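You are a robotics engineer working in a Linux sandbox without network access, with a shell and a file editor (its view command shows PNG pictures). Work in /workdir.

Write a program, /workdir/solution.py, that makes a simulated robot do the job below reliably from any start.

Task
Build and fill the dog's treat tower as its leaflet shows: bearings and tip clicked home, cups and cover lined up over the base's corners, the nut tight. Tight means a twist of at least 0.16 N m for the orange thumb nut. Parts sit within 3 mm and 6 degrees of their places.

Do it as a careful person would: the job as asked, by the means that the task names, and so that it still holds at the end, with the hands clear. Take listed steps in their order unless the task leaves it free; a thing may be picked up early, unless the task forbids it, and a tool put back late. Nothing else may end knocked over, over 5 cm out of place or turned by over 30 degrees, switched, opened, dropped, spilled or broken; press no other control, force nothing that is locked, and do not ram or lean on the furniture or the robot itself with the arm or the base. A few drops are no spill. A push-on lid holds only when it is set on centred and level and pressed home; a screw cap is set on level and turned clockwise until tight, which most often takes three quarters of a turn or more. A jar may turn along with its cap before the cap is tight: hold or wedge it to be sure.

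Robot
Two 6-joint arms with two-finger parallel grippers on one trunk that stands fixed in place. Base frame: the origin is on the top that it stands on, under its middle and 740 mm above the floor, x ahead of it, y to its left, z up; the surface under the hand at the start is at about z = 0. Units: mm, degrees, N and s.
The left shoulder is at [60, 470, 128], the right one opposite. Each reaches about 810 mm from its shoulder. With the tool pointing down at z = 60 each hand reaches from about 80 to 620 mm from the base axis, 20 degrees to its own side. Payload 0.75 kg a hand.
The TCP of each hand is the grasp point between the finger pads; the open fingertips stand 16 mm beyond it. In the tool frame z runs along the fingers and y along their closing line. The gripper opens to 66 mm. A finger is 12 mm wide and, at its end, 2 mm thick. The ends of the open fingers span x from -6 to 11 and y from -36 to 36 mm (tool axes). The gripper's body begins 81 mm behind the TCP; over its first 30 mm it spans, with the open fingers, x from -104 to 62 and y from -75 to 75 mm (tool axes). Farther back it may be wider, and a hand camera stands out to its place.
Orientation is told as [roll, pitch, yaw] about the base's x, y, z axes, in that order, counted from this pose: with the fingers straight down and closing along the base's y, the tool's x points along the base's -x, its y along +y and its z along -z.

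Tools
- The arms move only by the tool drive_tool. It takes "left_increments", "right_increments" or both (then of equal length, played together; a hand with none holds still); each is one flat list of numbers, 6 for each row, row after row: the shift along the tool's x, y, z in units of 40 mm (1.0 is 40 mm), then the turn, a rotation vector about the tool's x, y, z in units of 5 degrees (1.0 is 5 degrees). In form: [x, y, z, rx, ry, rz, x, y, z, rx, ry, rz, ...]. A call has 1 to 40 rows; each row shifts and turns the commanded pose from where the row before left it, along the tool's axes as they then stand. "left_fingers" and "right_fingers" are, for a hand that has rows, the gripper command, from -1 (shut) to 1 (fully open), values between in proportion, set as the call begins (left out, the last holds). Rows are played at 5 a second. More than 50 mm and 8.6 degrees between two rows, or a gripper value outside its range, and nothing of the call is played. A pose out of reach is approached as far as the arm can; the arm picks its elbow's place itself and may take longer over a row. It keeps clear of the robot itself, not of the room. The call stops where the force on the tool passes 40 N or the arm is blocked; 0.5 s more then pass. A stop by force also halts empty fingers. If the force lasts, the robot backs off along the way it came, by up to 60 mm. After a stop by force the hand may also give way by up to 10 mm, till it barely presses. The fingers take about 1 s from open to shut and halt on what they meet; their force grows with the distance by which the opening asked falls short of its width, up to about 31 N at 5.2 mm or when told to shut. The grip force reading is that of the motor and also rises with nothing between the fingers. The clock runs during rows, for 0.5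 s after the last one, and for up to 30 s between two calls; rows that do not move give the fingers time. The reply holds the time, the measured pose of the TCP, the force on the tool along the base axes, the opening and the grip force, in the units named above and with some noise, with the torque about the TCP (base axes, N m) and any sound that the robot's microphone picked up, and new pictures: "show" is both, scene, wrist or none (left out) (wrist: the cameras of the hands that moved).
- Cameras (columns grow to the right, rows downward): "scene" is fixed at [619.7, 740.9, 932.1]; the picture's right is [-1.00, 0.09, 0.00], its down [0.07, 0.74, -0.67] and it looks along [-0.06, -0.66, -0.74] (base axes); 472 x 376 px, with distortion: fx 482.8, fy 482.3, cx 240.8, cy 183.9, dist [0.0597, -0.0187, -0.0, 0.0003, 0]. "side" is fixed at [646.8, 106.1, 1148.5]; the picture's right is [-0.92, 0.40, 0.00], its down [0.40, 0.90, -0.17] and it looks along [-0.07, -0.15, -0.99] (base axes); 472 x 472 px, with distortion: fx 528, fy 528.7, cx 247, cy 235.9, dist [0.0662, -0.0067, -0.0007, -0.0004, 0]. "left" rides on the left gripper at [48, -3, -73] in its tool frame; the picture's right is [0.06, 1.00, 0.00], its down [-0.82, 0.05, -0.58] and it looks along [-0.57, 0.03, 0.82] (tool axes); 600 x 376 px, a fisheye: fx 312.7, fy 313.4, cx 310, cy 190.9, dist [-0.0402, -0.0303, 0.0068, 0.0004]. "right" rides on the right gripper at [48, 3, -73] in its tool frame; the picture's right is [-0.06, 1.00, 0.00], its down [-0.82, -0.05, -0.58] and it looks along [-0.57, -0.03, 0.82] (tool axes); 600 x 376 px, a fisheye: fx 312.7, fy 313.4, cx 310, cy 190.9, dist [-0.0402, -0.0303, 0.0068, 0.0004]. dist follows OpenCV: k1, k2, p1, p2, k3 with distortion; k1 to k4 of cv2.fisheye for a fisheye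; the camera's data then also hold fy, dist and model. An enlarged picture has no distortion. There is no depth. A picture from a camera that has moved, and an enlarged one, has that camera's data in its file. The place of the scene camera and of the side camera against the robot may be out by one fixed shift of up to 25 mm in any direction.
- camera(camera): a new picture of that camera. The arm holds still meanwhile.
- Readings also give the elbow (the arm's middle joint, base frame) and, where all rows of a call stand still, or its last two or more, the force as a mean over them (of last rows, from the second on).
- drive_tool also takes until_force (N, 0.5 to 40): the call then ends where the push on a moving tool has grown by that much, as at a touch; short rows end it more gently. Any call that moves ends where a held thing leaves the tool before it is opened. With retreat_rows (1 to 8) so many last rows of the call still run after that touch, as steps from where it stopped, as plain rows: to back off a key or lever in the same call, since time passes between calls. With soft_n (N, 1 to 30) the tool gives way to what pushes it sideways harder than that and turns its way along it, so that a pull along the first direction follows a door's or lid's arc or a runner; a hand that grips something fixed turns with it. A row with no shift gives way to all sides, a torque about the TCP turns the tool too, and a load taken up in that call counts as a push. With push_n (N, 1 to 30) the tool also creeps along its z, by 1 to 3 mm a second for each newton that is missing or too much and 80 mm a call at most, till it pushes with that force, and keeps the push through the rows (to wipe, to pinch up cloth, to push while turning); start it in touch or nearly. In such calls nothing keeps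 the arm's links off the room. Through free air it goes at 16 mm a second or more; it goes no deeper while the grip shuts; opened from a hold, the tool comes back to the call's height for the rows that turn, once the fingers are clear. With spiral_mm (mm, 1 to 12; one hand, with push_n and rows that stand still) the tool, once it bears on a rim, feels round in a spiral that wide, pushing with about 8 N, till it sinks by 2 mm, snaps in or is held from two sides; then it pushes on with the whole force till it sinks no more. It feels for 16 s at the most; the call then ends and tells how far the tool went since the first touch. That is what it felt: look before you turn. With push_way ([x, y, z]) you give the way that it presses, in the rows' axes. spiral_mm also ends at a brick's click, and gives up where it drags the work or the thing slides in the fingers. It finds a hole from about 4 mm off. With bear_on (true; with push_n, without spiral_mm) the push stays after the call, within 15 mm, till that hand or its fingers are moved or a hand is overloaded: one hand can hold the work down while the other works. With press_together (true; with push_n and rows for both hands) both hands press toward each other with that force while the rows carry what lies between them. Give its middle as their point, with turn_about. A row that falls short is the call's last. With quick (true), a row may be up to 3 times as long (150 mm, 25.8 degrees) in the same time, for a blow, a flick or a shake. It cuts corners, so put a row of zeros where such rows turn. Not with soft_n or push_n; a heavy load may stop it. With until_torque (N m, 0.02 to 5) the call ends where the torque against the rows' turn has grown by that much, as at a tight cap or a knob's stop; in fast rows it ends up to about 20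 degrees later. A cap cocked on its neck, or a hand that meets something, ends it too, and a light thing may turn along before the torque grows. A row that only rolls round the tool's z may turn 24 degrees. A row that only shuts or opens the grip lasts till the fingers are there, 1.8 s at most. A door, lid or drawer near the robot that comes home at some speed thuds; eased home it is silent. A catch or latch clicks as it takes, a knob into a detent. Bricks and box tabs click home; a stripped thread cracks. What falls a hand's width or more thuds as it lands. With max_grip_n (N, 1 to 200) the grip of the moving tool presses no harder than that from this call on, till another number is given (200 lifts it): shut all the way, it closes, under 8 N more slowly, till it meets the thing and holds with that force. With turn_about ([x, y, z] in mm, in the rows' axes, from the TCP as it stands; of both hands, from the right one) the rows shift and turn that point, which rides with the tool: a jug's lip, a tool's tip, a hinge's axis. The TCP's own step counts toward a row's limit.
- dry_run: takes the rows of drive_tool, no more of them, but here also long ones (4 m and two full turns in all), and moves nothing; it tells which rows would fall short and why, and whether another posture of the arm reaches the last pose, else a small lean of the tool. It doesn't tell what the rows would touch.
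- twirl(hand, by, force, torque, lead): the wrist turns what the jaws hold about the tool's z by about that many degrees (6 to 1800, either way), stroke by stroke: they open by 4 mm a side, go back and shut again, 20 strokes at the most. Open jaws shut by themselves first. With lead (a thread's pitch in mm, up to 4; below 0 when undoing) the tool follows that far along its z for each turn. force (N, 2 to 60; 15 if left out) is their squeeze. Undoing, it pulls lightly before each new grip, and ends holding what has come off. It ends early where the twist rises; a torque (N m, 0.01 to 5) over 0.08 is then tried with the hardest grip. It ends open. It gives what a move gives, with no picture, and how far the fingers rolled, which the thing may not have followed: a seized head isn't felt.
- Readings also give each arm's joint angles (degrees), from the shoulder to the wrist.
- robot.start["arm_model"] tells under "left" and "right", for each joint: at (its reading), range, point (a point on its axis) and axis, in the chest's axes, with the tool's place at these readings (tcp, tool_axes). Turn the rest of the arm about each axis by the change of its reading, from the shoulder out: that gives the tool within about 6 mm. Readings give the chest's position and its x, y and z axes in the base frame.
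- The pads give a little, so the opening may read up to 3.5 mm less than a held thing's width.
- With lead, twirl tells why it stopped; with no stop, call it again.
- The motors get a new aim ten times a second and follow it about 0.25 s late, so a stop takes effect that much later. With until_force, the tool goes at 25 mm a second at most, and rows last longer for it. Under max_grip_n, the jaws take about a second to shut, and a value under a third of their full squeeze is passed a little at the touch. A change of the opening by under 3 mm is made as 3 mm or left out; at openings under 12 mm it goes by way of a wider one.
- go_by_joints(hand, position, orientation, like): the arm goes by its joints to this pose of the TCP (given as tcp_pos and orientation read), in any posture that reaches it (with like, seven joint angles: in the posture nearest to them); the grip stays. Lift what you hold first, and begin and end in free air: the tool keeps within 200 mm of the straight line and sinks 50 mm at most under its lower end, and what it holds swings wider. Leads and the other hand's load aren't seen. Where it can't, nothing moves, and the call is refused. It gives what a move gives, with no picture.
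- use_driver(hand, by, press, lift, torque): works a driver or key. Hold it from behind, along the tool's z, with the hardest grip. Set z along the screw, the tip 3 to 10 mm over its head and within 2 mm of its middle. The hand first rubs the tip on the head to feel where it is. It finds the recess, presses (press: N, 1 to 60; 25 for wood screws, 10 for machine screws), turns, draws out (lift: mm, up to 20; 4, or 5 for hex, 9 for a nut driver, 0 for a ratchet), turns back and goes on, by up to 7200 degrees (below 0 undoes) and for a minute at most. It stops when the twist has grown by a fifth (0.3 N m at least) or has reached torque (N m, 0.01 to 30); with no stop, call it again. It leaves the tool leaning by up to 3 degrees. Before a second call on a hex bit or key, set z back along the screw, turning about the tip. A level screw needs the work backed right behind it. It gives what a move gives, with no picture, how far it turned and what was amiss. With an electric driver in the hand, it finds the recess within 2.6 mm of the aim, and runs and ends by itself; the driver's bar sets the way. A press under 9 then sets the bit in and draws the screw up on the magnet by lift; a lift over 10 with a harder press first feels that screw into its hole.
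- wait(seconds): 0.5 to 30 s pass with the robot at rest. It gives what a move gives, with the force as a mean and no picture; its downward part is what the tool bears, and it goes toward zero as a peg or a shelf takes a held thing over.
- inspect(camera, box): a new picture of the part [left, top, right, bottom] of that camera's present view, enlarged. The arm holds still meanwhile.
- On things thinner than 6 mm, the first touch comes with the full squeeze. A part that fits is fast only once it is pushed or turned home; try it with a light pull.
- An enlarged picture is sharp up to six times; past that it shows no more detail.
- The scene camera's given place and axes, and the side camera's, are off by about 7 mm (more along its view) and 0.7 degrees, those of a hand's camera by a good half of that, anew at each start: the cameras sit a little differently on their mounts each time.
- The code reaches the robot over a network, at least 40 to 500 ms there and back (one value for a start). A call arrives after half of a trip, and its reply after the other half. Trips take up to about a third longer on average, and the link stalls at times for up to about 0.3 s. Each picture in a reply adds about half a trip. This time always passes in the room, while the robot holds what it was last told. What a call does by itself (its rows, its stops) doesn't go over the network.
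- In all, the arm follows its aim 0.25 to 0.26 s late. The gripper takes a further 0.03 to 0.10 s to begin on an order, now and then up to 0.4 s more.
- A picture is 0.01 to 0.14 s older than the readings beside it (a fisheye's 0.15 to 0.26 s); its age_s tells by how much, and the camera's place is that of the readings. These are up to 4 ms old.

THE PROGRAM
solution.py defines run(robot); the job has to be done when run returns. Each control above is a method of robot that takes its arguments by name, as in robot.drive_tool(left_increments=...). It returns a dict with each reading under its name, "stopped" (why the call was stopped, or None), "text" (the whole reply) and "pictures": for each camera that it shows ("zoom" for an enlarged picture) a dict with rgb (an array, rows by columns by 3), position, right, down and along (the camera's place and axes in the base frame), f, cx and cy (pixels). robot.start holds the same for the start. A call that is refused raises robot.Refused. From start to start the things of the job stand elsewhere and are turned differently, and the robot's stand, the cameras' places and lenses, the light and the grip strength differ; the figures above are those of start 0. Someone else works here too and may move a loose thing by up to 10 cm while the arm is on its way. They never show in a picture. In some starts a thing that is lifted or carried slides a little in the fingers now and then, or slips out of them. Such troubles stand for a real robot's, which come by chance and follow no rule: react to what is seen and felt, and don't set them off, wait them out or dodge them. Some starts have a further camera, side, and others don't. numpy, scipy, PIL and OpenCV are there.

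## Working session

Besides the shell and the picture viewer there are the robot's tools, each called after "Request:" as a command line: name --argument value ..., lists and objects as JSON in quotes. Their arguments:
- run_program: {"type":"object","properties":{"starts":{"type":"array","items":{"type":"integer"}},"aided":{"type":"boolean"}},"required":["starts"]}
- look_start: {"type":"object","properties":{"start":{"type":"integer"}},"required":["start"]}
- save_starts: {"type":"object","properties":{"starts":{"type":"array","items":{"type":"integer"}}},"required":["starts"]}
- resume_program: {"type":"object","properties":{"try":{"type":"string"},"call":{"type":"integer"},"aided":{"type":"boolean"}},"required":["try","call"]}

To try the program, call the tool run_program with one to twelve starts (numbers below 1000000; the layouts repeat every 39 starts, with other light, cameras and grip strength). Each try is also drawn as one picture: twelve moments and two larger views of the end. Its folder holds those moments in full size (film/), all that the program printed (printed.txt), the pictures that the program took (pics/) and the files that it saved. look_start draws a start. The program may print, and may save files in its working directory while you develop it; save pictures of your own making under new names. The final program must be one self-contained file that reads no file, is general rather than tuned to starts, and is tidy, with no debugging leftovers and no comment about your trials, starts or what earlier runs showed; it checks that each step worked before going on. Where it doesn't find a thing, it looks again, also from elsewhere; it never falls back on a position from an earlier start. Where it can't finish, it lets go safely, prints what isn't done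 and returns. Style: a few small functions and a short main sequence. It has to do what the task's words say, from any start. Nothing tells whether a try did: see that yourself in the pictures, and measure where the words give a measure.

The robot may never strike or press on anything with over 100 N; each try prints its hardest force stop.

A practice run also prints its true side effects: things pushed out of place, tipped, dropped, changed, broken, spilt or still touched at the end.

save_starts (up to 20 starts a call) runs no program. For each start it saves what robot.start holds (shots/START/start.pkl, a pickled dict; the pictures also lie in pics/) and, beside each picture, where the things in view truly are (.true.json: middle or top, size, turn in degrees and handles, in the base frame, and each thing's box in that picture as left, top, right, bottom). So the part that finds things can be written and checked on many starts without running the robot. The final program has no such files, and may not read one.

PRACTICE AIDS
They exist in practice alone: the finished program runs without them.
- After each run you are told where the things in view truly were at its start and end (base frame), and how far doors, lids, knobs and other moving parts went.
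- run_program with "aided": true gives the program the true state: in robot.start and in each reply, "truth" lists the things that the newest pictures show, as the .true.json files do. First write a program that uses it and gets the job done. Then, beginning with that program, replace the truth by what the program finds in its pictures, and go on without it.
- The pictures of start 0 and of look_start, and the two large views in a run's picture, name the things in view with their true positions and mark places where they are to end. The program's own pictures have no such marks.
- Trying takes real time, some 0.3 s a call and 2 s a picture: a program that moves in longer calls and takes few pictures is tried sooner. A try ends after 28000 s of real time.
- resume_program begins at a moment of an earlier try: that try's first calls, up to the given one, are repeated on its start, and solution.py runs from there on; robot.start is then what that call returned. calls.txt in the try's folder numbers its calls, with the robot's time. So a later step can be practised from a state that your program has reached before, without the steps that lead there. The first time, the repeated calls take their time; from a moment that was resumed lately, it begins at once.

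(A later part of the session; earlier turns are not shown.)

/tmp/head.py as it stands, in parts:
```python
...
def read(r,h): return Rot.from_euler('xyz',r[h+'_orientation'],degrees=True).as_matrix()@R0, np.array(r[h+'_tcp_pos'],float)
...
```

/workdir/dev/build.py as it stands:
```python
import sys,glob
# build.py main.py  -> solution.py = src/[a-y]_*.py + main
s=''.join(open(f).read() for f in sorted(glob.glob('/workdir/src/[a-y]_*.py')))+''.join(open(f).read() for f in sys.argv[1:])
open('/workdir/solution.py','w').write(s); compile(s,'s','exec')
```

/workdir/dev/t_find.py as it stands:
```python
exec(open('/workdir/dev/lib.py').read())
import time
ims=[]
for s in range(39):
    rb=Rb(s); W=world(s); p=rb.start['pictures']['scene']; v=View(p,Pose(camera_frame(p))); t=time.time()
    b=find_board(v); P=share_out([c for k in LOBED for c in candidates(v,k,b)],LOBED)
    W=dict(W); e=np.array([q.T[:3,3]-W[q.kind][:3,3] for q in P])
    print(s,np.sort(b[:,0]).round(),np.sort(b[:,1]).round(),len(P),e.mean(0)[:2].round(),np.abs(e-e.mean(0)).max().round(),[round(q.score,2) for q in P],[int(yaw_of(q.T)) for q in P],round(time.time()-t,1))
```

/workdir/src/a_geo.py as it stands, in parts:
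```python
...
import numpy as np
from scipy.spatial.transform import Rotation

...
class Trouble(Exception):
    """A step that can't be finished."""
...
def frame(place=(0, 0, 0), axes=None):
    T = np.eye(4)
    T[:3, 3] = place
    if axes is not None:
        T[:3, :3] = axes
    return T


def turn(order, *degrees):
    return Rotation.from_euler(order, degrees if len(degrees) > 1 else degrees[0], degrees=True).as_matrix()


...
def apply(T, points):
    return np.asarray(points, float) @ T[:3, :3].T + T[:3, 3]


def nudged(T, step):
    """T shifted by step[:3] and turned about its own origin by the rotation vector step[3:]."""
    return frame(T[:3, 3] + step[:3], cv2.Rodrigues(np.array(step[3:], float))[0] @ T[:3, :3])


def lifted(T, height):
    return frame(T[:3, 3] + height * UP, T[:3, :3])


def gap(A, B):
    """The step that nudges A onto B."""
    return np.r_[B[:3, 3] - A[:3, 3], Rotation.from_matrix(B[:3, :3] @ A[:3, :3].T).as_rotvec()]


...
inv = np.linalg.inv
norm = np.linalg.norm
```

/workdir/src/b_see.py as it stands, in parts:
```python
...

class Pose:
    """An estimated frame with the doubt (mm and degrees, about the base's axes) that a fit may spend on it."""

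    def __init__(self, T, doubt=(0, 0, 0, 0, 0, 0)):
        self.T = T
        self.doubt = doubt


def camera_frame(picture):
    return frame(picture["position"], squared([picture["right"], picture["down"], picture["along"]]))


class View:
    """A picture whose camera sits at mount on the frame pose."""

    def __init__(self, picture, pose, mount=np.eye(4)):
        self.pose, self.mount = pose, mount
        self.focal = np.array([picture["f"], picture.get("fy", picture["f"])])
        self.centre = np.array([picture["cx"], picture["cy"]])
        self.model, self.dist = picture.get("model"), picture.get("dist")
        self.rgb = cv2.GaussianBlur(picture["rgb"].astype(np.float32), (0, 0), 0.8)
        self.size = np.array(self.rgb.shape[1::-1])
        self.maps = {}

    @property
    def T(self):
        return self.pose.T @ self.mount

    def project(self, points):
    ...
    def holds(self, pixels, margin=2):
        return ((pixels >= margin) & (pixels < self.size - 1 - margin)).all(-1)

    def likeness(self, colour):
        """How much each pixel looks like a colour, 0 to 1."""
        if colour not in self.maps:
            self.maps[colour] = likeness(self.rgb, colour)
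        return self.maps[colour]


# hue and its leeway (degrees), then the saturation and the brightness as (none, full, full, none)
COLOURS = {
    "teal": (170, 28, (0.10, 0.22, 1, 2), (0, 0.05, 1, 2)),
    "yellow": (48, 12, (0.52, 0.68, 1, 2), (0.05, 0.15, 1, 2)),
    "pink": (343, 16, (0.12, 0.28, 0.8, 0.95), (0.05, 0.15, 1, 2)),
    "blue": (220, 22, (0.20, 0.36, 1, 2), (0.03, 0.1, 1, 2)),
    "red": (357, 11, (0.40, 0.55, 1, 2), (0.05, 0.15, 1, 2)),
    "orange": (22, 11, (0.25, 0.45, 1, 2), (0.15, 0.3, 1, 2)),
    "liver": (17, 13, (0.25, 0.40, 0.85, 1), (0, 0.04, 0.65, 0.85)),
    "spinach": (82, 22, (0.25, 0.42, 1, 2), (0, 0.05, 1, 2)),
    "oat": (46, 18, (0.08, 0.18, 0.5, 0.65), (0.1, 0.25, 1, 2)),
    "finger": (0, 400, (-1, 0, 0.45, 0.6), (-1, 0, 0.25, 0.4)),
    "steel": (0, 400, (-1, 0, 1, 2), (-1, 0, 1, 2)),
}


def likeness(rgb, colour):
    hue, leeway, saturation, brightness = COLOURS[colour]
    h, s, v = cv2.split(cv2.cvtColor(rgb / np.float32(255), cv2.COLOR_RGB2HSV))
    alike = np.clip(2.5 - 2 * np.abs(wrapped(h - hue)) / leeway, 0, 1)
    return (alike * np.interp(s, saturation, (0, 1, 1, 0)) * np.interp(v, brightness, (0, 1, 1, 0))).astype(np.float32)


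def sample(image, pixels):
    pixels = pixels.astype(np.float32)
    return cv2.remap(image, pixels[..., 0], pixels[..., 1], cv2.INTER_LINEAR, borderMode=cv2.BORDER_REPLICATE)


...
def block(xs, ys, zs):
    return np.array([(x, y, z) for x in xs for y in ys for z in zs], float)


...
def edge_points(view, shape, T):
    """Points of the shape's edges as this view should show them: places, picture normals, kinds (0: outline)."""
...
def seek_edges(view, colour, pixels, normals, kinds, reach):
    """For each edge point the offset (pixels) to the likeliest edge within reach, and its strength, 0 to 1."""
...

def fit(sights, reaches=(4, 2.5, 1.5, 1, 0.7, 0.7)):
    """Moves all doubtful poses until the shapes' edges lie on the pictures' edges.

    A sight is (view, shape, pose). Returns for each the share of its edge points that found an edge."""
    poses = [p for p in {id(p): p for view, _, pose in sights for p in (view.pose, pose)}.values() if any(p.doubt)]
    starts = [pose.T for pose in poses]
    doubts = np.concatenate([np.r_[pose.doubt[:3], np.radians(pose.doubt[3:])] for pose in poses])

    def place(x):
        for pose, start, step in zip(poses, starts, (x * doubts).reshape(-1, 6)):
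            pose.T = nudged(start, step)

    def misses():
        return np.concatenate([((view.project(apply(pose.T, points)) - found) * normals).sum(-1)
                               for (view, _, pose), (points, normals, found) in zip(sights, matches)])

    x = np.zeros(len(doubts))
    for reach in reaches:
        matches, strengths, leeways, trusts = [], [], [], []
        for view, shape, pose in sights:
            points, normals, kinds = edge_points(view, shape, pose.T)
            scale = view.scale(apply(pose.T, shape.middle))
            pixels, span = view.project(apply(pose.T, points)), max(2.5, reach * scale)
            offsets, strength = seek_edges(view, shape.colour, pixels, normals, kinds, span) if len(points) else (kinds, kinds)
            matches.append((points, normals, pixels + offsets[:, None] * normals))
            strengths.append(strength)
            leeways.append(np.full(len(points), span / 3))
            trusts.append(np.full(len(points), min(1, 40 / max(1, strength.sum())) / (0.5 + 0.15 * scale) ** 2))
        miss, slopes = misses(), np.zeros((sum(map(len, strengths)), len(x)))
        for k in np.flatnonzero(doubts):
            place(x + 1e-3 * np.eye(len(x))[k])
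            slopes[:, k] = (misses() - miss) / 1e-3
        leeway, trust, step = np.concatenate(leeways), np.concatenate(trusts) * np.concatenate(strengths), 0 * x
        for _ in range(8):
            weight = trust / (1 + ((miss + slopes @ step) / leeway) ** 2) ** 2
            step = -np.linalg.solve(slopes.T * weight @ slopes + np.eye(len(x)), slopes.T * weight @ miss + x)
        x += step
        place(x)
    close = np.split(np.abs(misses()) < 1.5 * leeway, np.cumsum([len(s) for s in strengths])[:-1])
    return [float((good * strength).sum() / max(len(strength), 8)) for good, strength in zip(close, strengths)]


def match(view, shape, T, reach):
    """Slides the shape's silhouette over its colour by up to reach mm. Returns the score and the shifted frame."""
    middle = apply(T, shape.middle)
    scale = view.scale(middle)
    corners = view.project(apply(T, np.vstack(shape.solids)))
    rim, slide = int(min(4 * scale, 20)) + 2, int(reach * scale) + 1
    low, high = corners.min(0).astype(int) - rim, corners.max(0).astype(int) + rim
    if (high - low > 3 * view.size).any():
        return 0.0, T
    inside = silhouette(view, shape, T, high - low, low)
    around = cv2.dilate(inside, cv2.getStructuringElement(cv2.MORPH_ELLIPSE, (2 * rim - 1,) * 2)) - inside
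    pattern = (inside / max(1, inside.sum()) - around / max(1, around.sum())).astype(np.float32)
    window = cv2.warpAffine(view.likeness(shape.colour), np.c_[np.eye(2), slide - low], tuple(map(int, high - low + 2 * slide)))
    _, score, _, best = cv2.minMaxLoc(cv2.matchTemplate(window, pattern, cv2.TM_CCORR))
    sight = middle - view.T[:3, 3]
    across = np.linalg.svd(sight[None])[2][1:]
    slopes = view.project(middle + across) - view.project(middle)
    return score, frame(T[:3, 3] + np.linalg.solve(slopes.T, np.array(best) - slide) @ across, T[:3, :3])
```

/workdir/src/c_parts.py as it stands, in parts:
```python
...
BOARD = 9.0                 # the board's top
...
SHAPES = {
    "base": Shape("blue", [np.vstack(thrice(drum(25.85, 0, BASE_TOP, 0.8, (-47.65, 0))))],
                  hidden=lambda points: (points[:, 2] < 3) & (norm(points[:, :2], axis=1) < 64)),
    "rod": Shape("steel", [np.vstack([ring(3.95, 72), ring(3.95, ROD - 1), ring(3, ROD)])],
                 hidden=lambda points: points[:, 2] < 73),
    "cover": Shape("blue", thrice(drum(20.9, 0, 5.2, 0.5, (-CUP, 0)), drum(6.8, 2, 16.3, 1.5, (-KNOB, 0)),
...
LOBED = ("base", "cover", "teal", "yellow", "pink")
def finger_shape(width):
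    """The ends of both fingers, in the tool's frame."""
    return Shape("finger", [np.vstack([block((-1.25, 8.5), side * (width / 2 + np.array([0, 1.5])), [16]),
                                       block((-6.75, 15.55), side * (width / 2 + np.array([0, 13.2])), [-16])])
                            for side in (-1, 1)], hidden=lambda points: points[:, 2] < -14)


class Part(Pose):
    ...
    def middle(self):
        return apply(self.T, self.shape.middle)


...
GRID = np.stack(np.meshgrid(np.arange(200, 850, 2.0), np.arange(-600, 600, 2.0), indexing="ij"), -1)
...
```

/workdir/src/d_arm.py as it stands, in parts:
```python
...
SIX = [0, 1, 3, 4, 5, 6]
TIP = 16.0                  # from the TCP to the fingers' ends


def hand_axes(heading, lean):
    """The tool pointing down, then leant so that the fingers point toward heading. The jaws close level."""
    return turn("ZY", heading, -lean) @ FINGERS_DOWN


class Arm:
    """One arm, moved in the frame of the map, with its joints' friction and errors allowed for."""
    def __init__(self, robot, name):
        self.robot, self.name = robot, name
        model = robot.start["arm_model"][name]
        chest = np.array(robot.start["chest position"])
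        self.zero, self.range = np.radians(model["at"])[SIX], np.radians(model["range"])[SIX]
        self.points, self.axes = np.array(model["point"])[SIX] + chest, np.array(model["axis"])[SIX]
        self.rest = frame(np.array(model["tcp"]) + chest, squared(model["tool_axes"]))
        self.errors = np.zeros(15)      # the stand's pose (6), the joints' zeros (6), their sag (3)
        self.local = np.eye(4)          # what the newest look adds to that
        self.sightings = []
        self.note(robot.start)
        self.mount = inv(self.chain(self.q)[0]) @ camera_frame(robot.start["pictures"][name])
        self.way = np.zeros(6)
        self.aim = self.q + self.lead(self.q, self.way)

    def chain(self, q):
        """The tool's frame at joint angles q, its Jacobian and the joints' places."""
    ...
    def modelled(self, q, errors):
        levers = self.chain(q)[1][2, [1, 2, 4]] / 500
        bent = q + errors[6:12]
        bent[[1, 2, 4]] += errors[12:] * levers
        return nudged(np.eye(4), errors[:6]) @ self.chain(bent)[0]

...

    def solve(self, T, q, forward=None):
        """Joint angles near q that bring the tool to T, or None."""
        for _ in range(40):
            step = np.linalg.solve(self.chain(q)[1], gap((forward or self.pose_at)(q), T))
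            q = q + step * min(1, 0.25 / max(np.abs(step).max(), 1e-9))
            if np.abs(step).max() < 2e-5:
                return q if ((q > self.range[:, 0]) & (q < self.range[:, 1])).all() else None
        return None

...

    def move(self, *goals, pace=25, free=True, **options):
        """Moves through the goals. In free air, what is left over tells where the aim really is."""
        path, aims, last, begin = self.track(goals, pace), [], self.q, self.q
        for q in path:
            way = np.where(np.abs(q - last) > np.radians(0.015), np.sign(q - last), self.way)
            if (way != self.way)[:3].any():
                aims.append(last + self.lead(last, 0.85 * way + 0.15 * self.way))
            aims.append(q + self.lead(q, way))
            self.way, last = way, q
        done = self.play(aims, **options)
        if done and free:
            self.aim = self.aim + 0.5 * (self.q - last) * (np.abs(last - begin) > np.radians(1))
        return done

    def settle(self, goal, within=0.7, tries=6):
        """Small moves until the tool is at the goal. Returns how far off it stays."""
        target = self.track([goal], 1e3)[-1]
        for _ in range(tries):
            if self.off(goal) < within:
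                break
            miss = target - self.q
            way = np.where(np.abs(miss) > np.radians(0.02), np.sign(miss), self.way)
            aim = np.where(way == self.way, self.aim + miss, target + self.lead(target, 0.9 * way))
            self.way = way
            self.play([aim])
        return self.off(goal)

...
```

```bash
cd /workdir && python3 - <<'E'
sol=open('solution.py').read(); a=open('src/a_geo.py').read(); d=open('src/d_arm.py').read()
s=sol[len(a):sol.index(d)]
i=s.index('COLOURS = {'); old=s[i:s.index('def likeness',i)]
new='''COLOURS = {
    "teal": (168, 28, (0.10, 0.22, 1, 2), (0, 0.05, 1, 2)),
    "yellow": (46, 12, (0.50, 0.66, 1, 2), (0.05, 0.15, 1, 2)),
    "pink": (344, 16, (0.12, 0.28, 0.8, 0.95), (0.05, 0.15, 1, 2)),
    "blue": (220, 22, (0.20, 0.36, 1, 2), (0.03, 0.1, 1, 2)),
    "red": (1, 11, (0.30, 0.48, 1, 2), (0.05, 0.15, 1, 2)),
    "orange": (22, 10, (0.25, 0.45, 1, 2), (0.15, 0.3, 1, 2)),
    "liver": (19, 11, (0.22, 0.36, 0.85, 1), (0, 0.04, 0.7, 0.9)),
    "spinach": (80, 22, (0.20, 0.36, 1, 2), (0, 0.05, 1, 2)),
    "oat": (44, 18, (0.08, 0.18, 0.5, 0.65), (0.1, 0.25, 1, 2)),
    "wood": (41, 11, (0.08, 0.16, 0.55, 0.65), (0.2, 0.3, 1, 2)),
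    "finger": (0, 400, (-1, 0, 0.45, 0.6), (-1, 0, 0.25, 0.4)),
    "steel": (0, 400, (-1, 0, 1, 2), (-1, 0, 1, 2)),
}


'''
open('src/b_see.py','w').write(s.replace(old,new))
E
wc -l src/b_see.py; (git init -q . && printf 'runs\nshots\npics\nstart0\n' > .gitignore && git add -A && git -c user.name=a -c user.email=a@a commit -qm start) 2>&1 | tail -2; python3 dev/t_find.py
```

```text
237 src/b_see.py
bash: line 106: git: command not found
0 [352. 360. 665. 672.] [-397. -394.  375.  378.] 5 [-14.  -1.] 4.0 [0.91, 0.81, 0.75, 0.74, 0.74] [0, 0, 0, 0, 0] 0.5
1 [356. 358. 712. 715.] [-393. -392.  376.  377.] 5 [-13.   2.] 3.0 [0.94, 0.84, 0.78, 0.53, 0.47] [0, 0, 0, 0, 0] 0.4
2 [354. 356. 672. 675.] [-395. -394.  390.  391.] 5 [-13.   3.] 5.0 [0.91, 0.9, 0.9, 0.85, 0.78] [0, 0, 0, 0, 0] 0.4
3 [200. 200. 674. 674.] [-414. -414.  434.  434.] 5 [-11. -18.] 2.0 [0.9, 0.82, 0.8, 0.75, 0.73] [0, 0, 0, 0, 0] 0.4
4 [200. 200. 722. 722.] [-600. -600.  384.  384.] 5 [-17. -14.] 7.0 [0.94, 0.79, 0.78, 0.77, 0.74] [0, 0, 0, 0, 0] 0.5
5 [197. 200. 675. 678.] [-421. -419.  346.  348.] 5 [-13. -16.] 6.0 [0.79, 0.78, 0.69, 0.67, 0.65] [0, 0, 0, 0, 0] 0.5
6 [348. 348. 684. 684.] [-422. -422.  378.  378.] 5 [-0. -7.] 5.0 [0.91, 0.75, 0.75, 0.75, 0.73] [0, 0, 0, 0, 0] 0.4
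7 [330. 335. 658. 663.] [-448. -446.  357.  359.] 5 [-26. -42.] 8.0 [0.96, 0.86, 0.8, 0.8, 0.77] [0, 0, 0, 0, 0] 0.3
8 [310. 312. 682. 684.] [-407. -406.  375.  376.] 5 [-2. -1.] 4.0 [0.89, 0.75, 0.74, 0.74, 0.69] [0, 0, 0, 0, 0] 0.4
9 [200. 200. 732. 732.] [-600. -600.  500.  500.] 5 [  0. -12.] 4.0 [0.91, 0.82, 0.74, 0.72, 0.72] [0, 0, 0, 0, 0] 0.4
10 [378. 378. 688. 688.] [-428. -428.  354.  354.] 5 [  7. -30.] 4.0 [0.91, 0.82, 0.8, 0.78, 0.72] [0, 0, 0, 0, 0] 0.4
11 [336. 341. 657. 662.] [-389. -387.  402.  404.] 5 [-26.  11.] 5.0 [0.94, 0.9, 0.9, 0.89, 0.83] [0, 0, 0, 0, 0] 0.4
12 [354. 362. 662. 670.] [-374. -371.  392.  395.] 5 [-16.  18.] 4.0 [0.89, 0.79, 0.74, 0.73, 0.71] [0, 0, 0, 0, 0] 0.4
13 [374. 374. 678. 678.] [-404. -404.  360.  360.] 5 [  0. -16.] 4.0 [0.92, 0.85, 0.82, 0.8, 0.79] [0, 0, 0, 0, 0] 0.4
14 [380. 380. 686. 686.] [-410. -410.  364.  364.] 5 [  8. -18.] 4.0 [0.95, 0.88, 0.87, 0.86, 0.83] [0, 0, 0, 0, 0] 0.4
15 [368. 375. 683. 690.] [-420. -417.  366.  369.] 5 [  1. -22.] 7.0 [0.95, 0.87, 0.83, 0.82, 0.81] [0, 0, 0, 0, 0] 0.4
16 [368. 368. 686. 686.] [-446. -446.  348.  348.] 5 [  2. -42.] 7.0 [0.94, 0.86, 0.83, 0.81, 0.81] [0, 0, 0, 0, 0] 0.4
17 [363. 367. 668. 672.] [-383. -381.  385.  386.] 5 [-7. 11.] 3.0 [0.93, 0.84, 0.78, 0.47, 0.39] [0, 0, 0, 0, 0] 0.4
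18 [387. 396. 698. 707.] [-400. -397.  366.  369.] 5 [23. -8.] 2.0 [0.91, 0.82, 0.78, 0.77, 0.74] [0, 0, 0, 0, 0] 0.4
19 [348. 348. 662. 662.] [-426. -426.  358.  358.] 5 [-19. -29.] 5.0 [0.95, 0.83, 0.82, 0.8, 0.79] [0, 0, 0, 0, 0] 0.4
20 [374. 374. 696. 696.] [-452. -452.  350.  350.] 5 [ 10. -35.] 3.0 [0.83, 0.75, 0.66, 0.66, 0.6] [0, 0, 0, 0, 0] 0.4
21 [346. 349. 686. 689.] [-399. -398.  390.  391.] 5 [-0.  7.] 3.0 [0.93, 0.8, 0.78, 0.77, 0.72] [0, 0, 0, 0, 0] 0.4
22 [246. 255. 622. 631.] [-478. -474.  333.  337.] 5 [ -3. -23.] 2.0 [0.9, 0.75, 0.72, 0.69, 0.63] [0, 0, 0, 0, 0] 0.4
23 [371. 374. 682. 684.] [-412. -411.  358.  359.] 5 [  1. -19.] 4.0 [0.9, 0.79, 0.77, 0.75, 0.75] [0, 0, 0, 0, 0] 0.4
24 [196. 201. 728. 733.] [-593. -591.  565.  567.] 5 [  3. -12.] 2.0 [0.91, 0.72, 0.72, 0.65, 0.57] [0, 0, 0, 0, 0] 0.5
25 [337. 341. 664. 668.] [-380. -378.  424.  426.] 5 [-23.  26.] 10.0 [0.91, 0.87, 0.84, 0.84, 0.83] [0, 0, 0, 0, 0] 0.4
26 [349. 353. 661. 665.] [-396. -395.  380.  382.] 5 [-17.   0.] 3.0 [0.93, 0.82, 0.8, 0.66, 0.65] [0, 0, 0, 0, 0] 0.4
27 [191. 371. 724. 904.] [-596. -493.  331.  434.] 5 [-6. -7.] 4.0 [0.92, 0.79, 0.79, 0.75, 0.68] [0, 0, 0, 0, 0] 0.5
28 [200. 200. 680. 680.] [-388. -388.  390.  390.] 5 [-3.  7.] 3.0 [0.9, 0.85, 0.81, 0.81, 0.76] [0, 0, 0, 0, 0] 0.5
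29 [372. 382. 683. 693.] [-400. -396.  374.  378.] 5 [ 6. -1.] 2.0 [0.94, 0.88, 0.88, 0.85, 0.59] [0, 0, 0, 0, 0] 0.5
30 [354. 356. 512. 514.] [-354. -351. -233. -230.] 1 [-18.  13.] 0.0 [0.66] [0] 0.3
31 [386. 386. 696. 696.] [-378. -378.  404.  404.] 5 [13. 18.] 6.0 [0.93, 0.9, 0.86, 0.85, 0.83] [0, 0, 0, 0, 0] 0.4
32 [132. 283. 718. 868.] [-670. -587.  382.  466.] 5 [ 18. -10.] 5.0 [0.89, 0.77, 0.76, 0.75, 0.71] [0, 0, 0, 0, 0] 0.5
33 [317. 322. 630. 635.] [-450. -448.  331.  333.] 5 [-1. -2.] 5.0 [0.93, 0.82, 0.77, 0.76, 0.74] [0, 0, 0, 0, 0] 0.4
34 [351. 357. 665. 671.] [-393. -390.  377.  380.] 5 [-11.   2.] 2.0 [0.93, 0.85, 0.82, 0.8, 0.79] [0, 0, 0, 0, 0] 0.4
35 [372. 372. 678. 678.] [-380. -380.  378.  378.] 5 [-2. 10.] 5.0 [0.89, 0.75, 0.74, 0.71, 0.63] [0, 0, 0, 0, 0] 0.4
36 [195. 217. 633. 655.] [-481. -469.  328.  340.] 5 [  1. -20.] 9.0 [0.87, 0.79, 0.74, 0.67, 0.62] [0, 0, 0, 0, 0] 0.4
37 [360. 377. 690. 706.] [-410. -403.  366.  373.] 5 [  7. -14.] 3.0 [0.91, 0.84, 0.8, 0.79, 0.76] [0, 0, 0, 0, 0] 0.4
38 [348. 348. 670. 670.] [-416. -416.  374.  374.] 5 [-17. -11.] 4.0 [0.92, 0.79, 0.79, 0.77, 0.74] [0, 0, 0, 0, 0] 0.5
```

```bash
cd /workdir && mkdir -p bak && cp -r src bak/src_0 && python3 - <<'E'
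s=open('src/b_see.py').read()
i=s.index('def fit('); j=s.index('def match(')
new='''def fit(sights, reaches=(4, 2.5, 1.5, 1, 0.7, 0.7)):
    """Moves all doubtful poses until the shapes' edges lie on the pictures' edges, sought within each reach (mm).

    A sight is (view, shape, pose). Returns for each the share of its edge points that found an edge."""
    poses = list({id(p): p for view, _, pose in sights for p in (view.pose, pose)}.values())
    starts = [pose.T for pose in poses]
    doubts = np.concatenate([np.r_[pose.doubt[:3], np.radians(pose.doubt[3:])] for pose in poses])
    x = np.zeros(len(doubts))
    for reach in reaches:
        terms = [edge_terms(sight, poses, reach) for sight in sights]
        miss, slopes, leeway, strength, trust = (np.concatenate(column) for column in zip(*terms))
        slopes, step = slopes * doubts, 0 * x
        for _ in range(8):
            weight = trust * strength / (1 + ((miss + slopes @ step) / leeway) ** 2) ** 2
            step = -np.linalg.solve(slopes.T * weight @ slopes + np.eye(len(x)), slopes.T * weight @ miss + x)
        x += step
        for pose, start, change in zip(poses, starts, (x * doubts).reshape(-1, 6)):
            pose.T = nudged(start, change)
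    found = np.split(strength * (np.abs(miss + slopes @ step) < 1.5 * leeway), np.cumsum([len(t[0]) for t in terms])[:-1])
    return [float(share.sum() / max(len(share), 8)) for share in found]


def edge_terms(sight, poses, reach):
    """For each edge point of a sight: its miss in pixels, how the poses change that, and how far to believe it."""
    view, shape, pose = sight
    points, normals, kinds = edge_points(view, shape, pose.T)
    points, scale = apply(pose.T, points), view.scale(apply(pose.T, shape.middle))
    pixels, span = view.project(points), max(2.5, reach * scale)
    offsets, strength = seek_edges(view, shape.colour, pixels, normals, kinds, span) if len(points) else (kinds, kinds)
    gradient = ((view.project(points + 0.1 * np.eye(3)[:, None]) - pixels) * normals).sum(-1).T / 0.1
    slopes = np.zeros((len(points), len(poses), 6))
    for moved, sign in ((pose, 1), (view.pose, -1)):
        slopes[:, poses.index(moved)] += sign * np.c_[gradient, np.cross(points - moved.T[:3, 3], gradient)]
    trust = min(1, 40 / max(1, strength.sum())) / (0.5 + 0.15 * scale) ** 2
    return -offsets, slopes.reshape(-1, 6 * len(poses)), np.full(len(points), span / 3), strength, np.full(len(points), trust)


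'''
s=s[:i]+new+s[j:]
s=s.replace('''    "wood": (41, 11, (0.08, 0.16, 0.55, 0.65), (0.2, 0.3, 1, 2)),\n''','')
open('src/b_see.py','w').write(s)
s=open('src/c_parts.py').read()
i=s.index('GRID = '); 
s=s[:i]+'''GRID = np.stack(np.meshgrid(np.arange(200, 850, 2.0), np.arange(-550, 550, 2.0), indexing="ij"), -1)


def candidates(view, kind, strip=(200, 850)):
    """Places on the board, within a strip of x, where the view may show a part of this kind, as (score, part)."""
    shape = SHAPES[kind]
    pixels = view.project(np.dstack([GRID, np.full(GRID.shape[:2], BOARD + shape.middle[2])]))
    alike = (sample(view.likeness(shape.colour), pixels) * view.holds(pixels)).astype(np.float32)
    blobs = cv2.GaussianBlur(alike, (0, 0), shape.radius / 4) - cv2.GaussianBlur(alike, (0, 0), shape.radius / 2)
    peaks = (blobs > 0.02) & (blobs == cv2.dilate(blobs, np.ones((int(shape.radius),) * 2)))
    peaks &= (GRID[..., 0] > strip[0]) & (GRID[..., 0] < strip[1])
    found = []
    for place in GRID[peaks][np.argsort(-blobs[peaks])][:6]:
        score, T = best_match(view, kind, frame((*place, BOARD)), 0.7 * shape.radius, 60)
        found.append((score, Part(kind, T)))
    return found


def best_match(view, kind, T, reach, swing):
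    """The best score and frame for a part near T, at its height, and turned by up to swing degrees."""
    yaws = np.arange(-swing, swing + 1, 10) if kind in LOBED else [0]
    trials = (match(view, SHAPES[kind], T @ frame(axes=turn("z", yaw)), reach) for yaw in yaws)
    score, best = max(trials, key=lambda trial: trial[0])
    sight = apply(best, SHAPES[kind].middle) - view.T[:3, 3]
    return score, frame(best[:3, 3] + sight * (T[2, 3] - best[2, 3]) / sight[2], best[:3, :3])


def share_out(found, wanted):
    """Takes the best candidates, as many of each kind as are wanted and no two in one place."""
    parts, wanted = [], list(wanted)
    for score, part in sorted(found, key=lambda item: -item[0]):
        apart = all(norm(part.middle - other.middle) > 0.6 * max(part.shape.radius, other.shape.radius, 25) for other in parts)
        if score > 0.2 and part.kind in wanted and apart:
            wanted.remove(part.kind)
            parts.append(part)
            part.score = score
    return parts


def in_view(view, parts):
    """The sights that a view offers of these parts."""
    return [(view, part.shape, part) for part in parts if view.holds(view.project(part.middle), 5)
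            and view.T[2, 3] - part.middle[2] > 0.25 * norm(view.T[:3, 3] - part.middle)]
'''
open('src/c_parts.py','w').write(s)
s=open('src/d_arm.py').read()
s=s.replace('''    def solve(self''','''    def learn(self):
        """Fits the arm's errors to where its camera has been seen to be."""
        doubts = np.r_[25, 25, 4, np.radians([0.3, 0.3, 1.5] + [1.5] * 6 + [1.0] * 3)]
        noise = np.r_[[0.7] * 3, np.radians([0.2] * 3)]

        def misses(x):
            return np.r_[x, np.ravel([gap(self.modelled(q, x * doubts), seen.T @ inv(self.mount)) / noise for q, seen in self.sightings])]

        result = least_squares(misses, self.errors / doubts, loss="soft_l1", f_scale=2)
        self.errors, self.local = result.x * doubts, np.eye(4)

    def solve(self''')
s=s.replace('''        self.zero, self.range''','''        self.side = 1 if name == "left" else -1
        self.zero, self.range''')
open('src/d_arm.py','w').write(s)
s=open('src/a_geo.py').read()
s=s.replace("from scipy.spatial","from scipy.optimize import least_squares\nfrom scipy.spatial")
open('src/a_geo.py','w').write(s)
E
cat > src/e_bench.py <<'E'


# ---------------------------------------------------------------- the bench: both arms, the cameras and a map of the parts

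SMALL = ["nut", "tip"] + 3 * ["bearing", "liver", "spinach", "oat"]
CLEAR = 185.0               # a height of the TCP at which what it carries clears the rod


def outline_of(part, margin=0.0):
    """Points that enclose a part."""
    points = np.vstack(part.shape.solids)
    return apply(part.T, np.vstack([points + margin * step for step in (*np.eye(3), *-np.eye(3))]))


class Bench:
    def __init__(self, robot):
        self.robot = robot
        self.arms = self.left, self.right = Arm(robot, "left"), Arm(robot, "right")
        picture = robot.start["pictures"]["scene"]
        self.scene = View(picture, Pose(camera_frame(picture)))
        self.loose, self.tower = [], []

    def enlarge(self, camera, view, points):
        """A close picture of some points from the camera that view stands for."""
        pixels = view.project(points)
        low, high = np.clip(pixels.min(0), 0, view.size - 24), np.clip(pixels.max(0), 24, view.size)
        box = np.r_[np.minimum(low, high - 24), high].round().astype(int).tolist()
        return View(self.robot.inspect(camera=camera, box=box)["pictures"]["zoom"], view.pose)

    def hand_view(self, arm, points=None):
        """A picture from the hand, enlarged if points are given."""
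        arm.lens.pose = Pose(arm.T @ arm.mount)
        if points is not None:
            return self.enlarge(arm.name, arm.lens, points)
        return View(self.robot.camera(camera=arm.name)["pictures"][arm.name], arm.lens.pose)

    def tiles(self):
        """Close pictures of the whole strip from the scene camera."""
        return [self.enlarge("scene", self.scene, block(self.strip, (y - 125, y + 125), (0, 40))) for y in (-315, -105, 105, 315)]

    def survey(self):
        """Maps the parts, and with them the scene camera and both arms."""
        for arm in self.arms:
            arm.park()
        whole = View(self.robot.camera(camera="scene")["pictures"]["scene"], self.scene.pose)
        large = share_out([found for kind in LOBED for found in candidates(whole, kind)], LOBED)
        spread = np.vstack([outline_of(part) for part in large])[:, 0]
        self.strip = (spread.min() - 30, spread.max() + 40)
        tiles = self.tiles()
        small = share_out([found for view in tiles for kind in set(SMALL) for found in candidates(view, kind, self.strip)], SMALL)
        self.base = next(part for part in large if part.kind == "base")
        parts = large + small
        self.loose, self.tower = [part for part in parts if part is not self.base], [self.base]
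        self.scene.pose.doubt = (10, 10, 25, 1, 1, 0.3)
        for part in parts:
            part.doubt = (8, 8, 0, 0, 0, 8) if part.kind in LOBED else (8, 8, 3, 0, 0, 0)
        sights = [sight for view in tiles for sight in in_view(view, parts)]
        fit([sight for sight in sights if sight[2].kind in LOBED], (10, 7, 5, 3, 2, 1.5, 1))
        for view, shape, part in sights:
            if part.kind not in LOBED:
                part.T = best_match(view, part.kind, part.T, 12, 0)[1]
        fit(sights)
        stops = {arm: self.tour(arm) for arm in self.arms}
        self.scene.pose.doubt = (2, 2, 5, 0.3, 0.3, 0.1)
        for part in parts:
            part.doubt = (2, 2, 0, 0, 0, 2) if part.kind in LOBED else (4, 4, 4, 0, 0, 0)
        fit(sights + [sight for views in stops.values() for view in views for sight in in_view(view, parts)], (3, 2, 1.5, 1, 1))
        for pose in parts + [self.scene.pose]:
            pose.doubt = FIXED
        for arm, views in stops.items():
            arm.find_fingers(views)
            arm.learn()
        self.dbg = tiles, stops

    def tour(self, arm):
        """Looks at the parts from several sides to learn the arm's errors. Returns the views."""
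        rod = self.base.middle
        near = [part for part in self.loose if part.middle[1] * arm.side > 0]
        ends = sorted(near, key=lambda part: part.middle[0])
        stops = [(rod, 0, 30, 190), (rod, 40, 40, 170), (rod, -40, 40, 170), (rod, 0, 30, 140),
                 (np.mean([part.middle for part in near], 0), 0, 20, 200), (ends[0].middle, 0, 15, 130), (ends[-1].middle, 0, 28, 130)]
        views = []
        for target, swing, lean, distance in stops:
            arm.travel(backed(frame(target, hand_axes(arm.heading_to(target) + swing, lean)), distance), still=3)
            view = self.hand_view(arm)
            if not views:
                arm.find_fingers([view])
            if self.place_camera(view, 15 if views else 70):
                arm.sightings.append((arm.q, view.pose))
                arm.learn()
                views.append(view)
        arm.park()
        if len(views) < 3:
            raise Trouble(f"the {arm.name} hand's camera doesn't find the parts")
        return views

    def place_camera(self, view, reach):
        """Finds where a hand's camera is from the mapped parts. Tells whether that worked."""
        parts = self.tower + self.loose
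        doubts = [part.doubt for part in parts]
        _, shape, anchor = max(in_view(view, parts), key=lambda sight: sight[1].radius * view.scale(sight[2].middle) ** 2)
        view.pose.T = nudged(view.pose.T, gap(match(view, shape, anchor.T, reach)[1], anchor.T))
        view.pose.doubt = (15, 15, 15, 4, 4, 4)
        for part in parts:
            part.doubt = FIXED if part.kind in LOBED else (3, 3, 3, 0, 0, 0)
        places = [part.T for part in parts]
        if anchor.kind in LOBED:
            fit([(view, shape, anchor)], (10, 7, 5, 3))
        shares = fit(in_view(view, parts), (7, 5, 3, 2, 1.5, 1))
        for part, doubt, T in zip(parts, doubts, places):
            part.doubt, part.T = doubt, T
        view.pose.doubt = (3, 3, 3, 1, 1, 1)
        return sum(share > 0.35 for share in shares) >= 2
E
python3 - <<'E'
s=open('/workdir/src/b_see.py').read()
s=s.replace('''class Pose:''','''FIXED = (0, 0, 0, 0, 0, 0)


class Pose:''').replace("doubt=(0, 0, 0, 0, 0, 0)","doubt=FIXED")
s=s.replace('''    """A picture whose camera sits at mount on the frame pose."""

    def __init__(self, picture, pose, mount=np.eye(4)):
        self.pose, self.mount = pose, mount
''','''    """A picture with the pose of its camera."""

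    def __init__(self, picture, pose):
        self.picture, self.pose = picture, pose
''').replace("return self.pose.T @ self.mount","return self.pose.T")
open('/workdir/src/b_see.py','w').write(s)
s=open('/workdir/src/a_geo.py').read()
s=s.replace('''def gap(''','''def backed(T, distance):
    return T @ frame((0, 0, -distance))


def gap(''')
open('/workdir/src/a_geo.py','w').write(s)
s=open('/workdir/src/d_arm.py').read()
s=s.replace('''        self.mount = inv(self.chain(self.q)[0]) @ camera_frame(robot.start["pictures"][name])
''','''        self.lens = View(robot.start["pictures"][name], None)
        self.mount = self.told_mount = inv(self.chain(self.q)[0]) @ camera_frame(self.lens.picture)
''')
s=s.replace('''    def learn(self''','''    def find_fingers(self, views):
        """Finds the camera's place on the hand from the open fingers in its pictures."""
        mount, shape = Pose(self.told_mount, (4, 4, 4, 0.2, 0.2, 0.2)), finger_shape(OPEN)
        fit([(View(view.picture, mount), shape, Pose(np.eye(4))) for view in views], (8, 6, 5, 4, 3, 2, 1, 0.7, 0.7))
        self.mount = mount.T

    def learn(self''')
s=s.replace('''TIP = 16.0                  # from the TCP to the fingers' ends
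''','''TIP = 16.0                  # from the TCP to the fingers' ends
OPEN = 66.0
''')
s=s.replace('''    def settle(self''','''    def heading_to(self, place):
        x, y = (place - self.points[0])[:2]
        return np.degrees(np.arctan2(y, x))

    def travel(self, goal, **options):
        """Goes to the goal by way of a height that clears everything."""
        ends = [lifted(T, max(0, CLEAR - T[2, 3])) for T in (self.T, goal)]
        return self.move(*ends, goal, pace=35, **options)

    def park(self):
        self.travel(frame((340, 400 * self.side, 240), hand_axes(-10 * self.side, 10)))

    def settle(self''')
s=s.replace('''    def move(self, *goals, pace=25, free=True, **options):
        """Moves through the goals. In free air, what is left over tells where the aim really is."""''','''    def move(self, *goals, pace=25, free=True, **options):
        """Moves through the goals. In free air, what is left over tells where the aim really is."""''')
open('/workdir/src/d_arm.py','w').write(s)
E
cat > dev/x2.py <<'E'
import pickle,time
np.set_printoptions(precision=2,suppress=True,linewidth=170)
def run(robot):
    B=Bench(robot); t=time.time()
    try: B.survey()
    finally:
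        o=B.base.T[:3,3]-(505,-10,9)
        print('cpu',round(time.process_time()),[(p.kind[:3],round(p.score,2),*(p.T[:3,3]-o).round().astype(int).tolist()) for p in B.loose if p.kind not in ('liver','oat','spinach')],len(B.loose))
    for A in B.arms:
        E=np.array([gap(A.modelled(q,A.errors),s.T@inv(A.mount)) for q,s in A.sightings])
        print(A.name,len(E),'rms',E.std(0)*[1,1,1,57,57,57],'err',A.errors[:3],np.degrees(A.errors[3:]).round(1))
    B.robot=None
    for A in B.arms: A.robot=None
    pickle.dump([(v.picture,v.T) for v in B.dbg[0]+sum(B.dbg[1].values(),[])]+[[(p.kind,p.T) for p in B.tower+B.loose]],open('log.pkl','wb'))
E
python3 dev/build.py dev/x2.py
```

```text
(no output)
```

Request:
run_program --starts '[4,5,20,30]'

```text
start 4: the program ran to its end; ended at 80 s after 37 calls; force stops 0; side effects: none; picture: runs/009_start4/film.png
truly, at the start (base frame, mm): cup tier middle [601.0, -170.0, 19.0], turned 90.0 degrees; liver treat middle [625.0, 195.0, 17.0], turned 90.0 degrees; liver treat middle [570.0, 255.0, 17.0], turned 140.0 degrees; liver treat middle [515.0, 315.0, 17.0], turned -170.0 degrees; cup tier middle [455.0, -315.0, 19.0], turned 90.0 degrees; spinach treat middle [570.0, 195.0, 17.0], turned 115.0 degrees; spinach treat middle [515.0, 255.0, 17.0], turned 165.0 degrees; spinach treat middle [625.0, 315.0, 17.0], turned -145.0 degrees; cup tier middle [601.0, -315.0, 19.0], turned 90.0 degrees; oat treat middle [515.0, 195.0, 17.0], turned 140.0 degrees; oat treat middle [625.0, 255.0, 17.0], turned -170.0 degrees; oat treat middle [570.0, 315.0, 17.0], turned -120.0 degrees; treat tower cover middle [455.0, -170.0, 17.0], turned 90.0 degrees; skate bearing middle [430.0, 180.0, 19.0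], turned 90.0 degrees; skate bearing middle [430.0, 240.0, 19.0], turned 90.0 degrees; skate bearing middle [430.0, 300.0, 19.0], turned 90.0 degrees
truly, at the end (base frame, mm): cup tier middle [601.0, -170.0, 19.0], turned 90.0 degrees; liver treat middle [625.0, 195.0, 17.0], turned 90.0 degrees; liver treat middle [570.0, 255.0, 17.0], turned 140.0 degrees; liver treat middle [515.0, 315.0, 17.0], turned -170.0 degrees; cup tier middle [455.0, -315.0, 19.0], turned 90.0 degrees; spinach treat middle [570.0, 195.0, 17.0], turned 115.0 degrees; spinach treat middle [515.0, 255.0, 17.0], turned 165.0 degrees; spinach treat middle [625.0, 315.0, 17.0], turned -145.0 degrees; cup tier middle [601.0, -315.0, 19.0], turned 90.0 degrees; oat treat middle [515.0, 195.0, 17.0], turned 140.0 degrees; oat treat middle [625.0, 255.0, 17.0], turned -170.0 degrees; oat treat middle [570.0, 315.0, 17.0], turned -120.0 degrees; treat tower cover middle [455.0, -170.0, 17.0], turned 90.0 degrees; skate bearing middle [430.0, 180.0, 19.0], turned 90.0 degrees; skate bearing middle [430.0, 240.0, 19.0], turned 90.0 degrees; skate bearing middle [430.0, 300.0, 19.0], turned 90.0 degrees
cpu 12 [('yel', 0.78, 469, -316, 9), ('cov', 0.78, 468, -171, 9), ('tea', 0.77, 615, -170, 9), ('pin', 0.74, 616, -316, 9), ('tip', 0.87, 550, 106, 9), ('nut', 0.64, 615, 106, 8), ('bea', 0.55, 567, -300, 8), ('bea', 0.54, 653, -346, 8), ('bea', 0.54, 427, 241, 13)] 18
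left 7 rms [0.72 0.61 0.55 0.11 0.13 0.12] err [-16.99 -13.65   1.28] [-0.   0.1  0.3  0.1 -0.1  0.  -0.7  0.8  1.9 -0.4  1.1 -0.1]
right 7 rms [0.71 0.26 0.38 0.12 0.24 0.1 ] err [-18.12 -15.91   0.8 ] [-0.1 -0.  -0.4  0.1  0.3 -0.7  1.6 -1.5 -0.5 -0.  -0.2 -0. ]

start 5: the program ran to its end; ended at 82 s after 37 calls; force stops 0; side effects: none; picture: runs/009_start5/film.png
truly, at the start (base frame, mm): cup tier middle [601.0, -170.0, 19.0], turned 90.0 degrees; liver treat middle [625.0, 195.0, 17.0], turned 90.0 degrees; liver treat middle [570.0, 255.0, 17.0], turned 140.0 degrees; liver treat middle [515.0, 315.0, 17.0], turned -170.0 degrees; cup tier middle [455.0, -315.0, 19.0], turned 90.0 degrees; spinach treat middle [570.0, 195.0, 17.0], turned 115.0 degrees; spinach treat middle [515.0, 255.0, 17.0], turned 165.0 degrees; spinach treat middle [625.0, 315.0, 17.0], turned -145.0 degrees; cup tier middle [601.0, -315.0, 19.0], turned 90.0 degrees; oat treat middle [515.0, 195.0, 17.0], turned 140.0 degrees; oat treat middle [625.0, 255.0, 17.0], turned -170.0 degrees; oat treat middle [570.0, 315.0, 17.0], turned -120.0 degrees; treat tower cover middle [455.0, -170.0, 17.0], turned 90.0 degrees; skate bearing middle [430.0, 180.0, 19.0], turned 90.0 degrees; skate bearing middle [430.0, 240.0, 19.0], turned 90.0 degrees; skate bearing middle [430.0, 300.0, 19.0], turned 90.0 degrees
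truly, at the end (base frame, mm): cup tier middle [601.0, -170.0, 19.0], turned 90.0 degrees; liver treat middle [625.0, 195.0, 17.0], turned 90.0 degrees; liver treat middle [570.0, 255.0, 17.0], turned 140.0 degrees; liver treat middle [515.0, 315.0, 17.0], turned -170.0 degrees; cup tier middle [455.0, -315.0, 19.0], turned 90.0 degrees; spinach treat middle [570.0, 195.0, 17.0], turned 115.0 degrees; spinach treat middle [515.0, 255.0, 17.0], turned 165.0 degrees; spinach treat middle [625.0, 315.0, 17.0], turned -145.0 degrees; cup tier middle [601.0, -315.0, 19.0], turned 90.0 degrees; oat treat middle [515.0, 195.0, 17.0], turned 140.0 degrees; oat treat middle [625.0, 255.0, 17.0], turned -170.0 degrees; oat treat middle [570.0, 315.0, 17.0], turned -120.0 degrees; treat tower cover middle [455.0, -170.0, 17.0], turned 90.0 degrees; skate bearing middle [430.0, 180.0, 19.0], turned 90.0 degrees; skate bearing middle [430.0, 240.0, 19.0], turned 90.0 degrees; skate bearing middle [430.0, 300.0, 19.0], turned 90.0 degrees
cpu 13 [('yel', 0.74, 474, -319, 9), ('cov', 0.69, 470, -172, 9), ('tea', 0.68, 618, -170, 9), ('pin', 0.65, 621, -317, 9), ('nut', 0.81, 613, 109, 8), ('tip', 0.75, 548, 108, 9), ('bea', 0.56, 557, 100, 8), ('bea', 0.48, 591, -329, 8), ('bea', 0.48, 639, -300, 9)] 18
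left 7 rms [1.16 1.23 0.7  0.1  0.26 0.1 ] err [-39.89 -23.42   2.88] [ 0.1  0.   0.8  0.1 -0.7 -0.8 -2.1 -3.3 -5.1 -1.6  0.5 -0.2]
right 7 rms [2.15 1.18 1.47 0.74 0.58 0.13] err [-16.37 -29.01   4.7 ] [ 0.   0.2  0.3  0.9  0.4 -1.4 -0.8  1.5  0.7 -0.9  0.6 -0.2]

start 20: the program ran to its end; ended at 76 s after 37 calls; force stops 0; side effects: none; picture: runs/009_start20/film.png
truly, at the start (base frame, mm): cup tier middle [601.0, -170.0, 19.0], turned 90.0 degrees; liver treat middle [625.0, 195.0, 17.0], turned 90.0 degrees; liver treat middle [570.0, 255.0, 17.0], turned 140.0 degrees; liver treat middle [515.0, 315.0, 17.0], turned -170.0 degrees; cup tier middle [455.0, -315.0, 19.0], turned 90.0 degrees; spinach treat middle [570.0, 195.0, 17.0], turned 115.0 degrees; spinach treat middle [515.0, 255.0, 17.0], turned 165.0 degrees; spinach treat middle [625.0, 315.0, 17.0], turned -145.0 degrees; cup tier middle [601.0, -315.0, 19.0], turned 90.0 degrees; oat treat middle [515.0, 195.0, 17.0], turned 140.0 degrees; oat treat middle [625.0, 255.0, 17.0], turned -170.0 degrees; oat treat middle [570.0, 315.0, 17.0], turned -120.0 degrees; treat tower cover middle [455.0, -170.0, 17.0], turned 90.0 degrees; skate bearing middle [430.0, 180.0, 19.0], turned 90.0 degrees; skate bearing middle [430.0, 240.0, 19.0], turned 90.0 degrees; skate bearing middle [430.0, 300.0, 19.0], turned 90.0 degrees
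truly, at the end (base frame, mm): cup tier middle [601.0, -170.0, 19.0], turned 90.0 degrees; liver treat middle [625.0, 195.0, 17.0], turned 90.0 degrees; liver treat middle [570.0, 255.0, 17.0], turned 140.0 degrees; liver treat middle [515.0, 315.0, 17.0], turned -170.0 degrees; cup tier middle [455.0, -315.0, 19.0], turned 90.0 degrees; spinach treat middle [570.0, 195.0, 17.0], turned 115.0 degrees; spinach treat middle [515.0, 255.0, 17.0], turned 165.0 degrees; spinach treat middle [625.0, 315.0, 17.0], turned -145.0 degrees; cup tier middle [601.0, -315.0, 19.0], turned 90.0 degrees; oat treat middle [515.0, 195.0, 17.0], turned 140.0 degrees; oat treat middle [625.0, 255.0, 17.0], turned -170.0 degrees; oat treat middle [570.0, 315.0, 17.0], turned -120.0 degrees; treat tower cover middle [455.0, -170.0, 17.0], turned 90.0 degrees; skate bearing middle [430.0, 180.0, 19.0], turned 90.0 degrees; skate bearing middle [430.0, 240.0, 19.0], turned 90.0 degrees; skate bearing middle [430.0, 300.0, 19.0], turned 90.0 degrees
cpu 13 [('yel', 0.76, 470, -317, 9), ('tea', 0.67, 616, -170, 9), ('pin', 0.66, 617, -316, 9), ('cov', 0.61, 468, -171, 9), ('nut', 0.82, 614, 107, 9), ('tip', 0.82, 549, 106, 9), ('bea', 0.6, 422, 176, 11), ('bea', 0.6, 425, 240, 14), ('bea', 0.59, 425, 301, 14)] 18
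left 7 rms [1.29 0.55 0.49 0.17 0.19 0.14] err [  8.73 -38.14   1.57] [ 0.1 -0.   0.5 -0.8 -0.4  0.6  1.4  2.4  0.5 -0.6  1.3  0.2]
right 7 rms [0.6  0.36 0.45 0.12 0.24 0.05] err [  3.95 -40.53   0.56] [-0.2  0.4  0.7  0.7  0.  -0.5 -2.6  0.3  2.2  0.1 -0.1 -0.4]

start 30: the program ran to its end; ended at 80 s after 37 calls; force stops 0; side effects: none; picture: runs/009_start30/film.png
truly, at the start (base frame, mm): cup tier middle [601.0, -170.0, 19.0], turned 90.0 degrees; liver treat middle [625.0, 195.0, 17.0], turned 90.0 degrees; liver treat middle [570.0, 255.0, 17.0], turned 140.0 degrees; liver treat middle [515.0, 315.0, 17.0], turned -170.0 degrees; cup tier middle [455.0, -315.0, 19.0], turned 90.0 degrees; spinach treat middle [570.0, 195.0, 17.0], turned 115.0 degrees; spinach treat middle [515.0, 255.0, 17.0], turned 165.0 degrees; spinach treat middle [625.0, 315.0, 17.0], turned -145.0 degrees; cup tier middle [601.0, -315.0, 19.0], turned 90.0 degrees; oat treat middle [515.0, 195.0, 17.0], turned 140.0 degrees; oat treat middle [625.0, 255.0, 17.0], turned -170.0 degrees; oat treat middle [570.0, 315.0, 17.0], turned -120.0 degrees; treat tower cover middle [455.0, -170.0, 17.0], turned 90.0 degrees; skate bearing middle [430.0, 180.0, 19.0], turned 90.0 degrees; skate bearing middle [430.0, 240.0, 19.0], turned 90.0 degrees; skate bearing middle [430.0, 300.0, 19.0], turned 90.0 degrees
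truly, at the end (base frame, mm): cup tier middle [601.0, -170.0, 19.0], turned 90.0 degrees; liver treat middle [625.0, 195.0, 17.0], turned 90.0 degrees; liver treat middle [570.0, 255.0, 17.0], turned 140.0 degrees; liver treat middle [515.0, 315.0, 17.0], turned -170.0 degrees; cup tier middle [455.0, -315.0, 19.0], turned 90.0 degrees; spinach treat middle [570.0, 195.0, 17.0], turned 115.0 degrees; spinach treat middle [515.0, 255.0, 17.0], turned 165.0 degrees; spinach treat middle [625.0, 315.0, 17.0], turned -145.0 degrees; cup tier middle [601.0, -315.0, 19.0], turned 90.0 degrees; oat treat middle [515.0, 195.0, 17.0], turned 140.0 degrees; oat treat middle [625.0, 255.0, 17.0], turned -170.0 degrees; oat treat middle [570.0, 315.0, 17.0], turned -120.0 degrees; treat tower cover middle [455.0, -170.0, 17.0], turned 90.0 degrees; skate bearing middle [430.0, 180.0, 19.0], turned 90.0 degrees; skate bearing middle [430.0, 240.0, 19.0], turned 90.0 degrees; skate bearing middle [430.0, 300.0, 19.0], turned 90.0 degrees
cpu 13 [('tea', 0.79, 613, -171, 9), ('cov', 0.75, 466, -171, 9), ('yel', 0.63, 466, -316, 9), ('pin', 0.59, 613, -317, 9), ('tip', 0.83, 551, 105, 9), ('bea', 0.57, 654, -268, 10), ('bea', 0.57, 579, -300, 10), ('bea', 0.55, 652, -354, 9), ('nut', 0.39, 617, 106, 8)] 18
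left 6 rms [1.87 1.03 1.47 0.64 0.65 0.26] err [-18.99   5.9    1.67] [ 0.3  0.1  0.3  0.2 -1.4  0.4 -1.2  0.4 -2.  -1.  -0.3  0.7]
right 7 rms [0.5  0.38 0.51 0.27 0.38 0.08] err [-18.48   6.53   4.09] [ 0.2  0.  -1.1 -0.5 -0.1 -0.3  3.8 -0.3 -3.1 -0.4  0.1  0.2]
```

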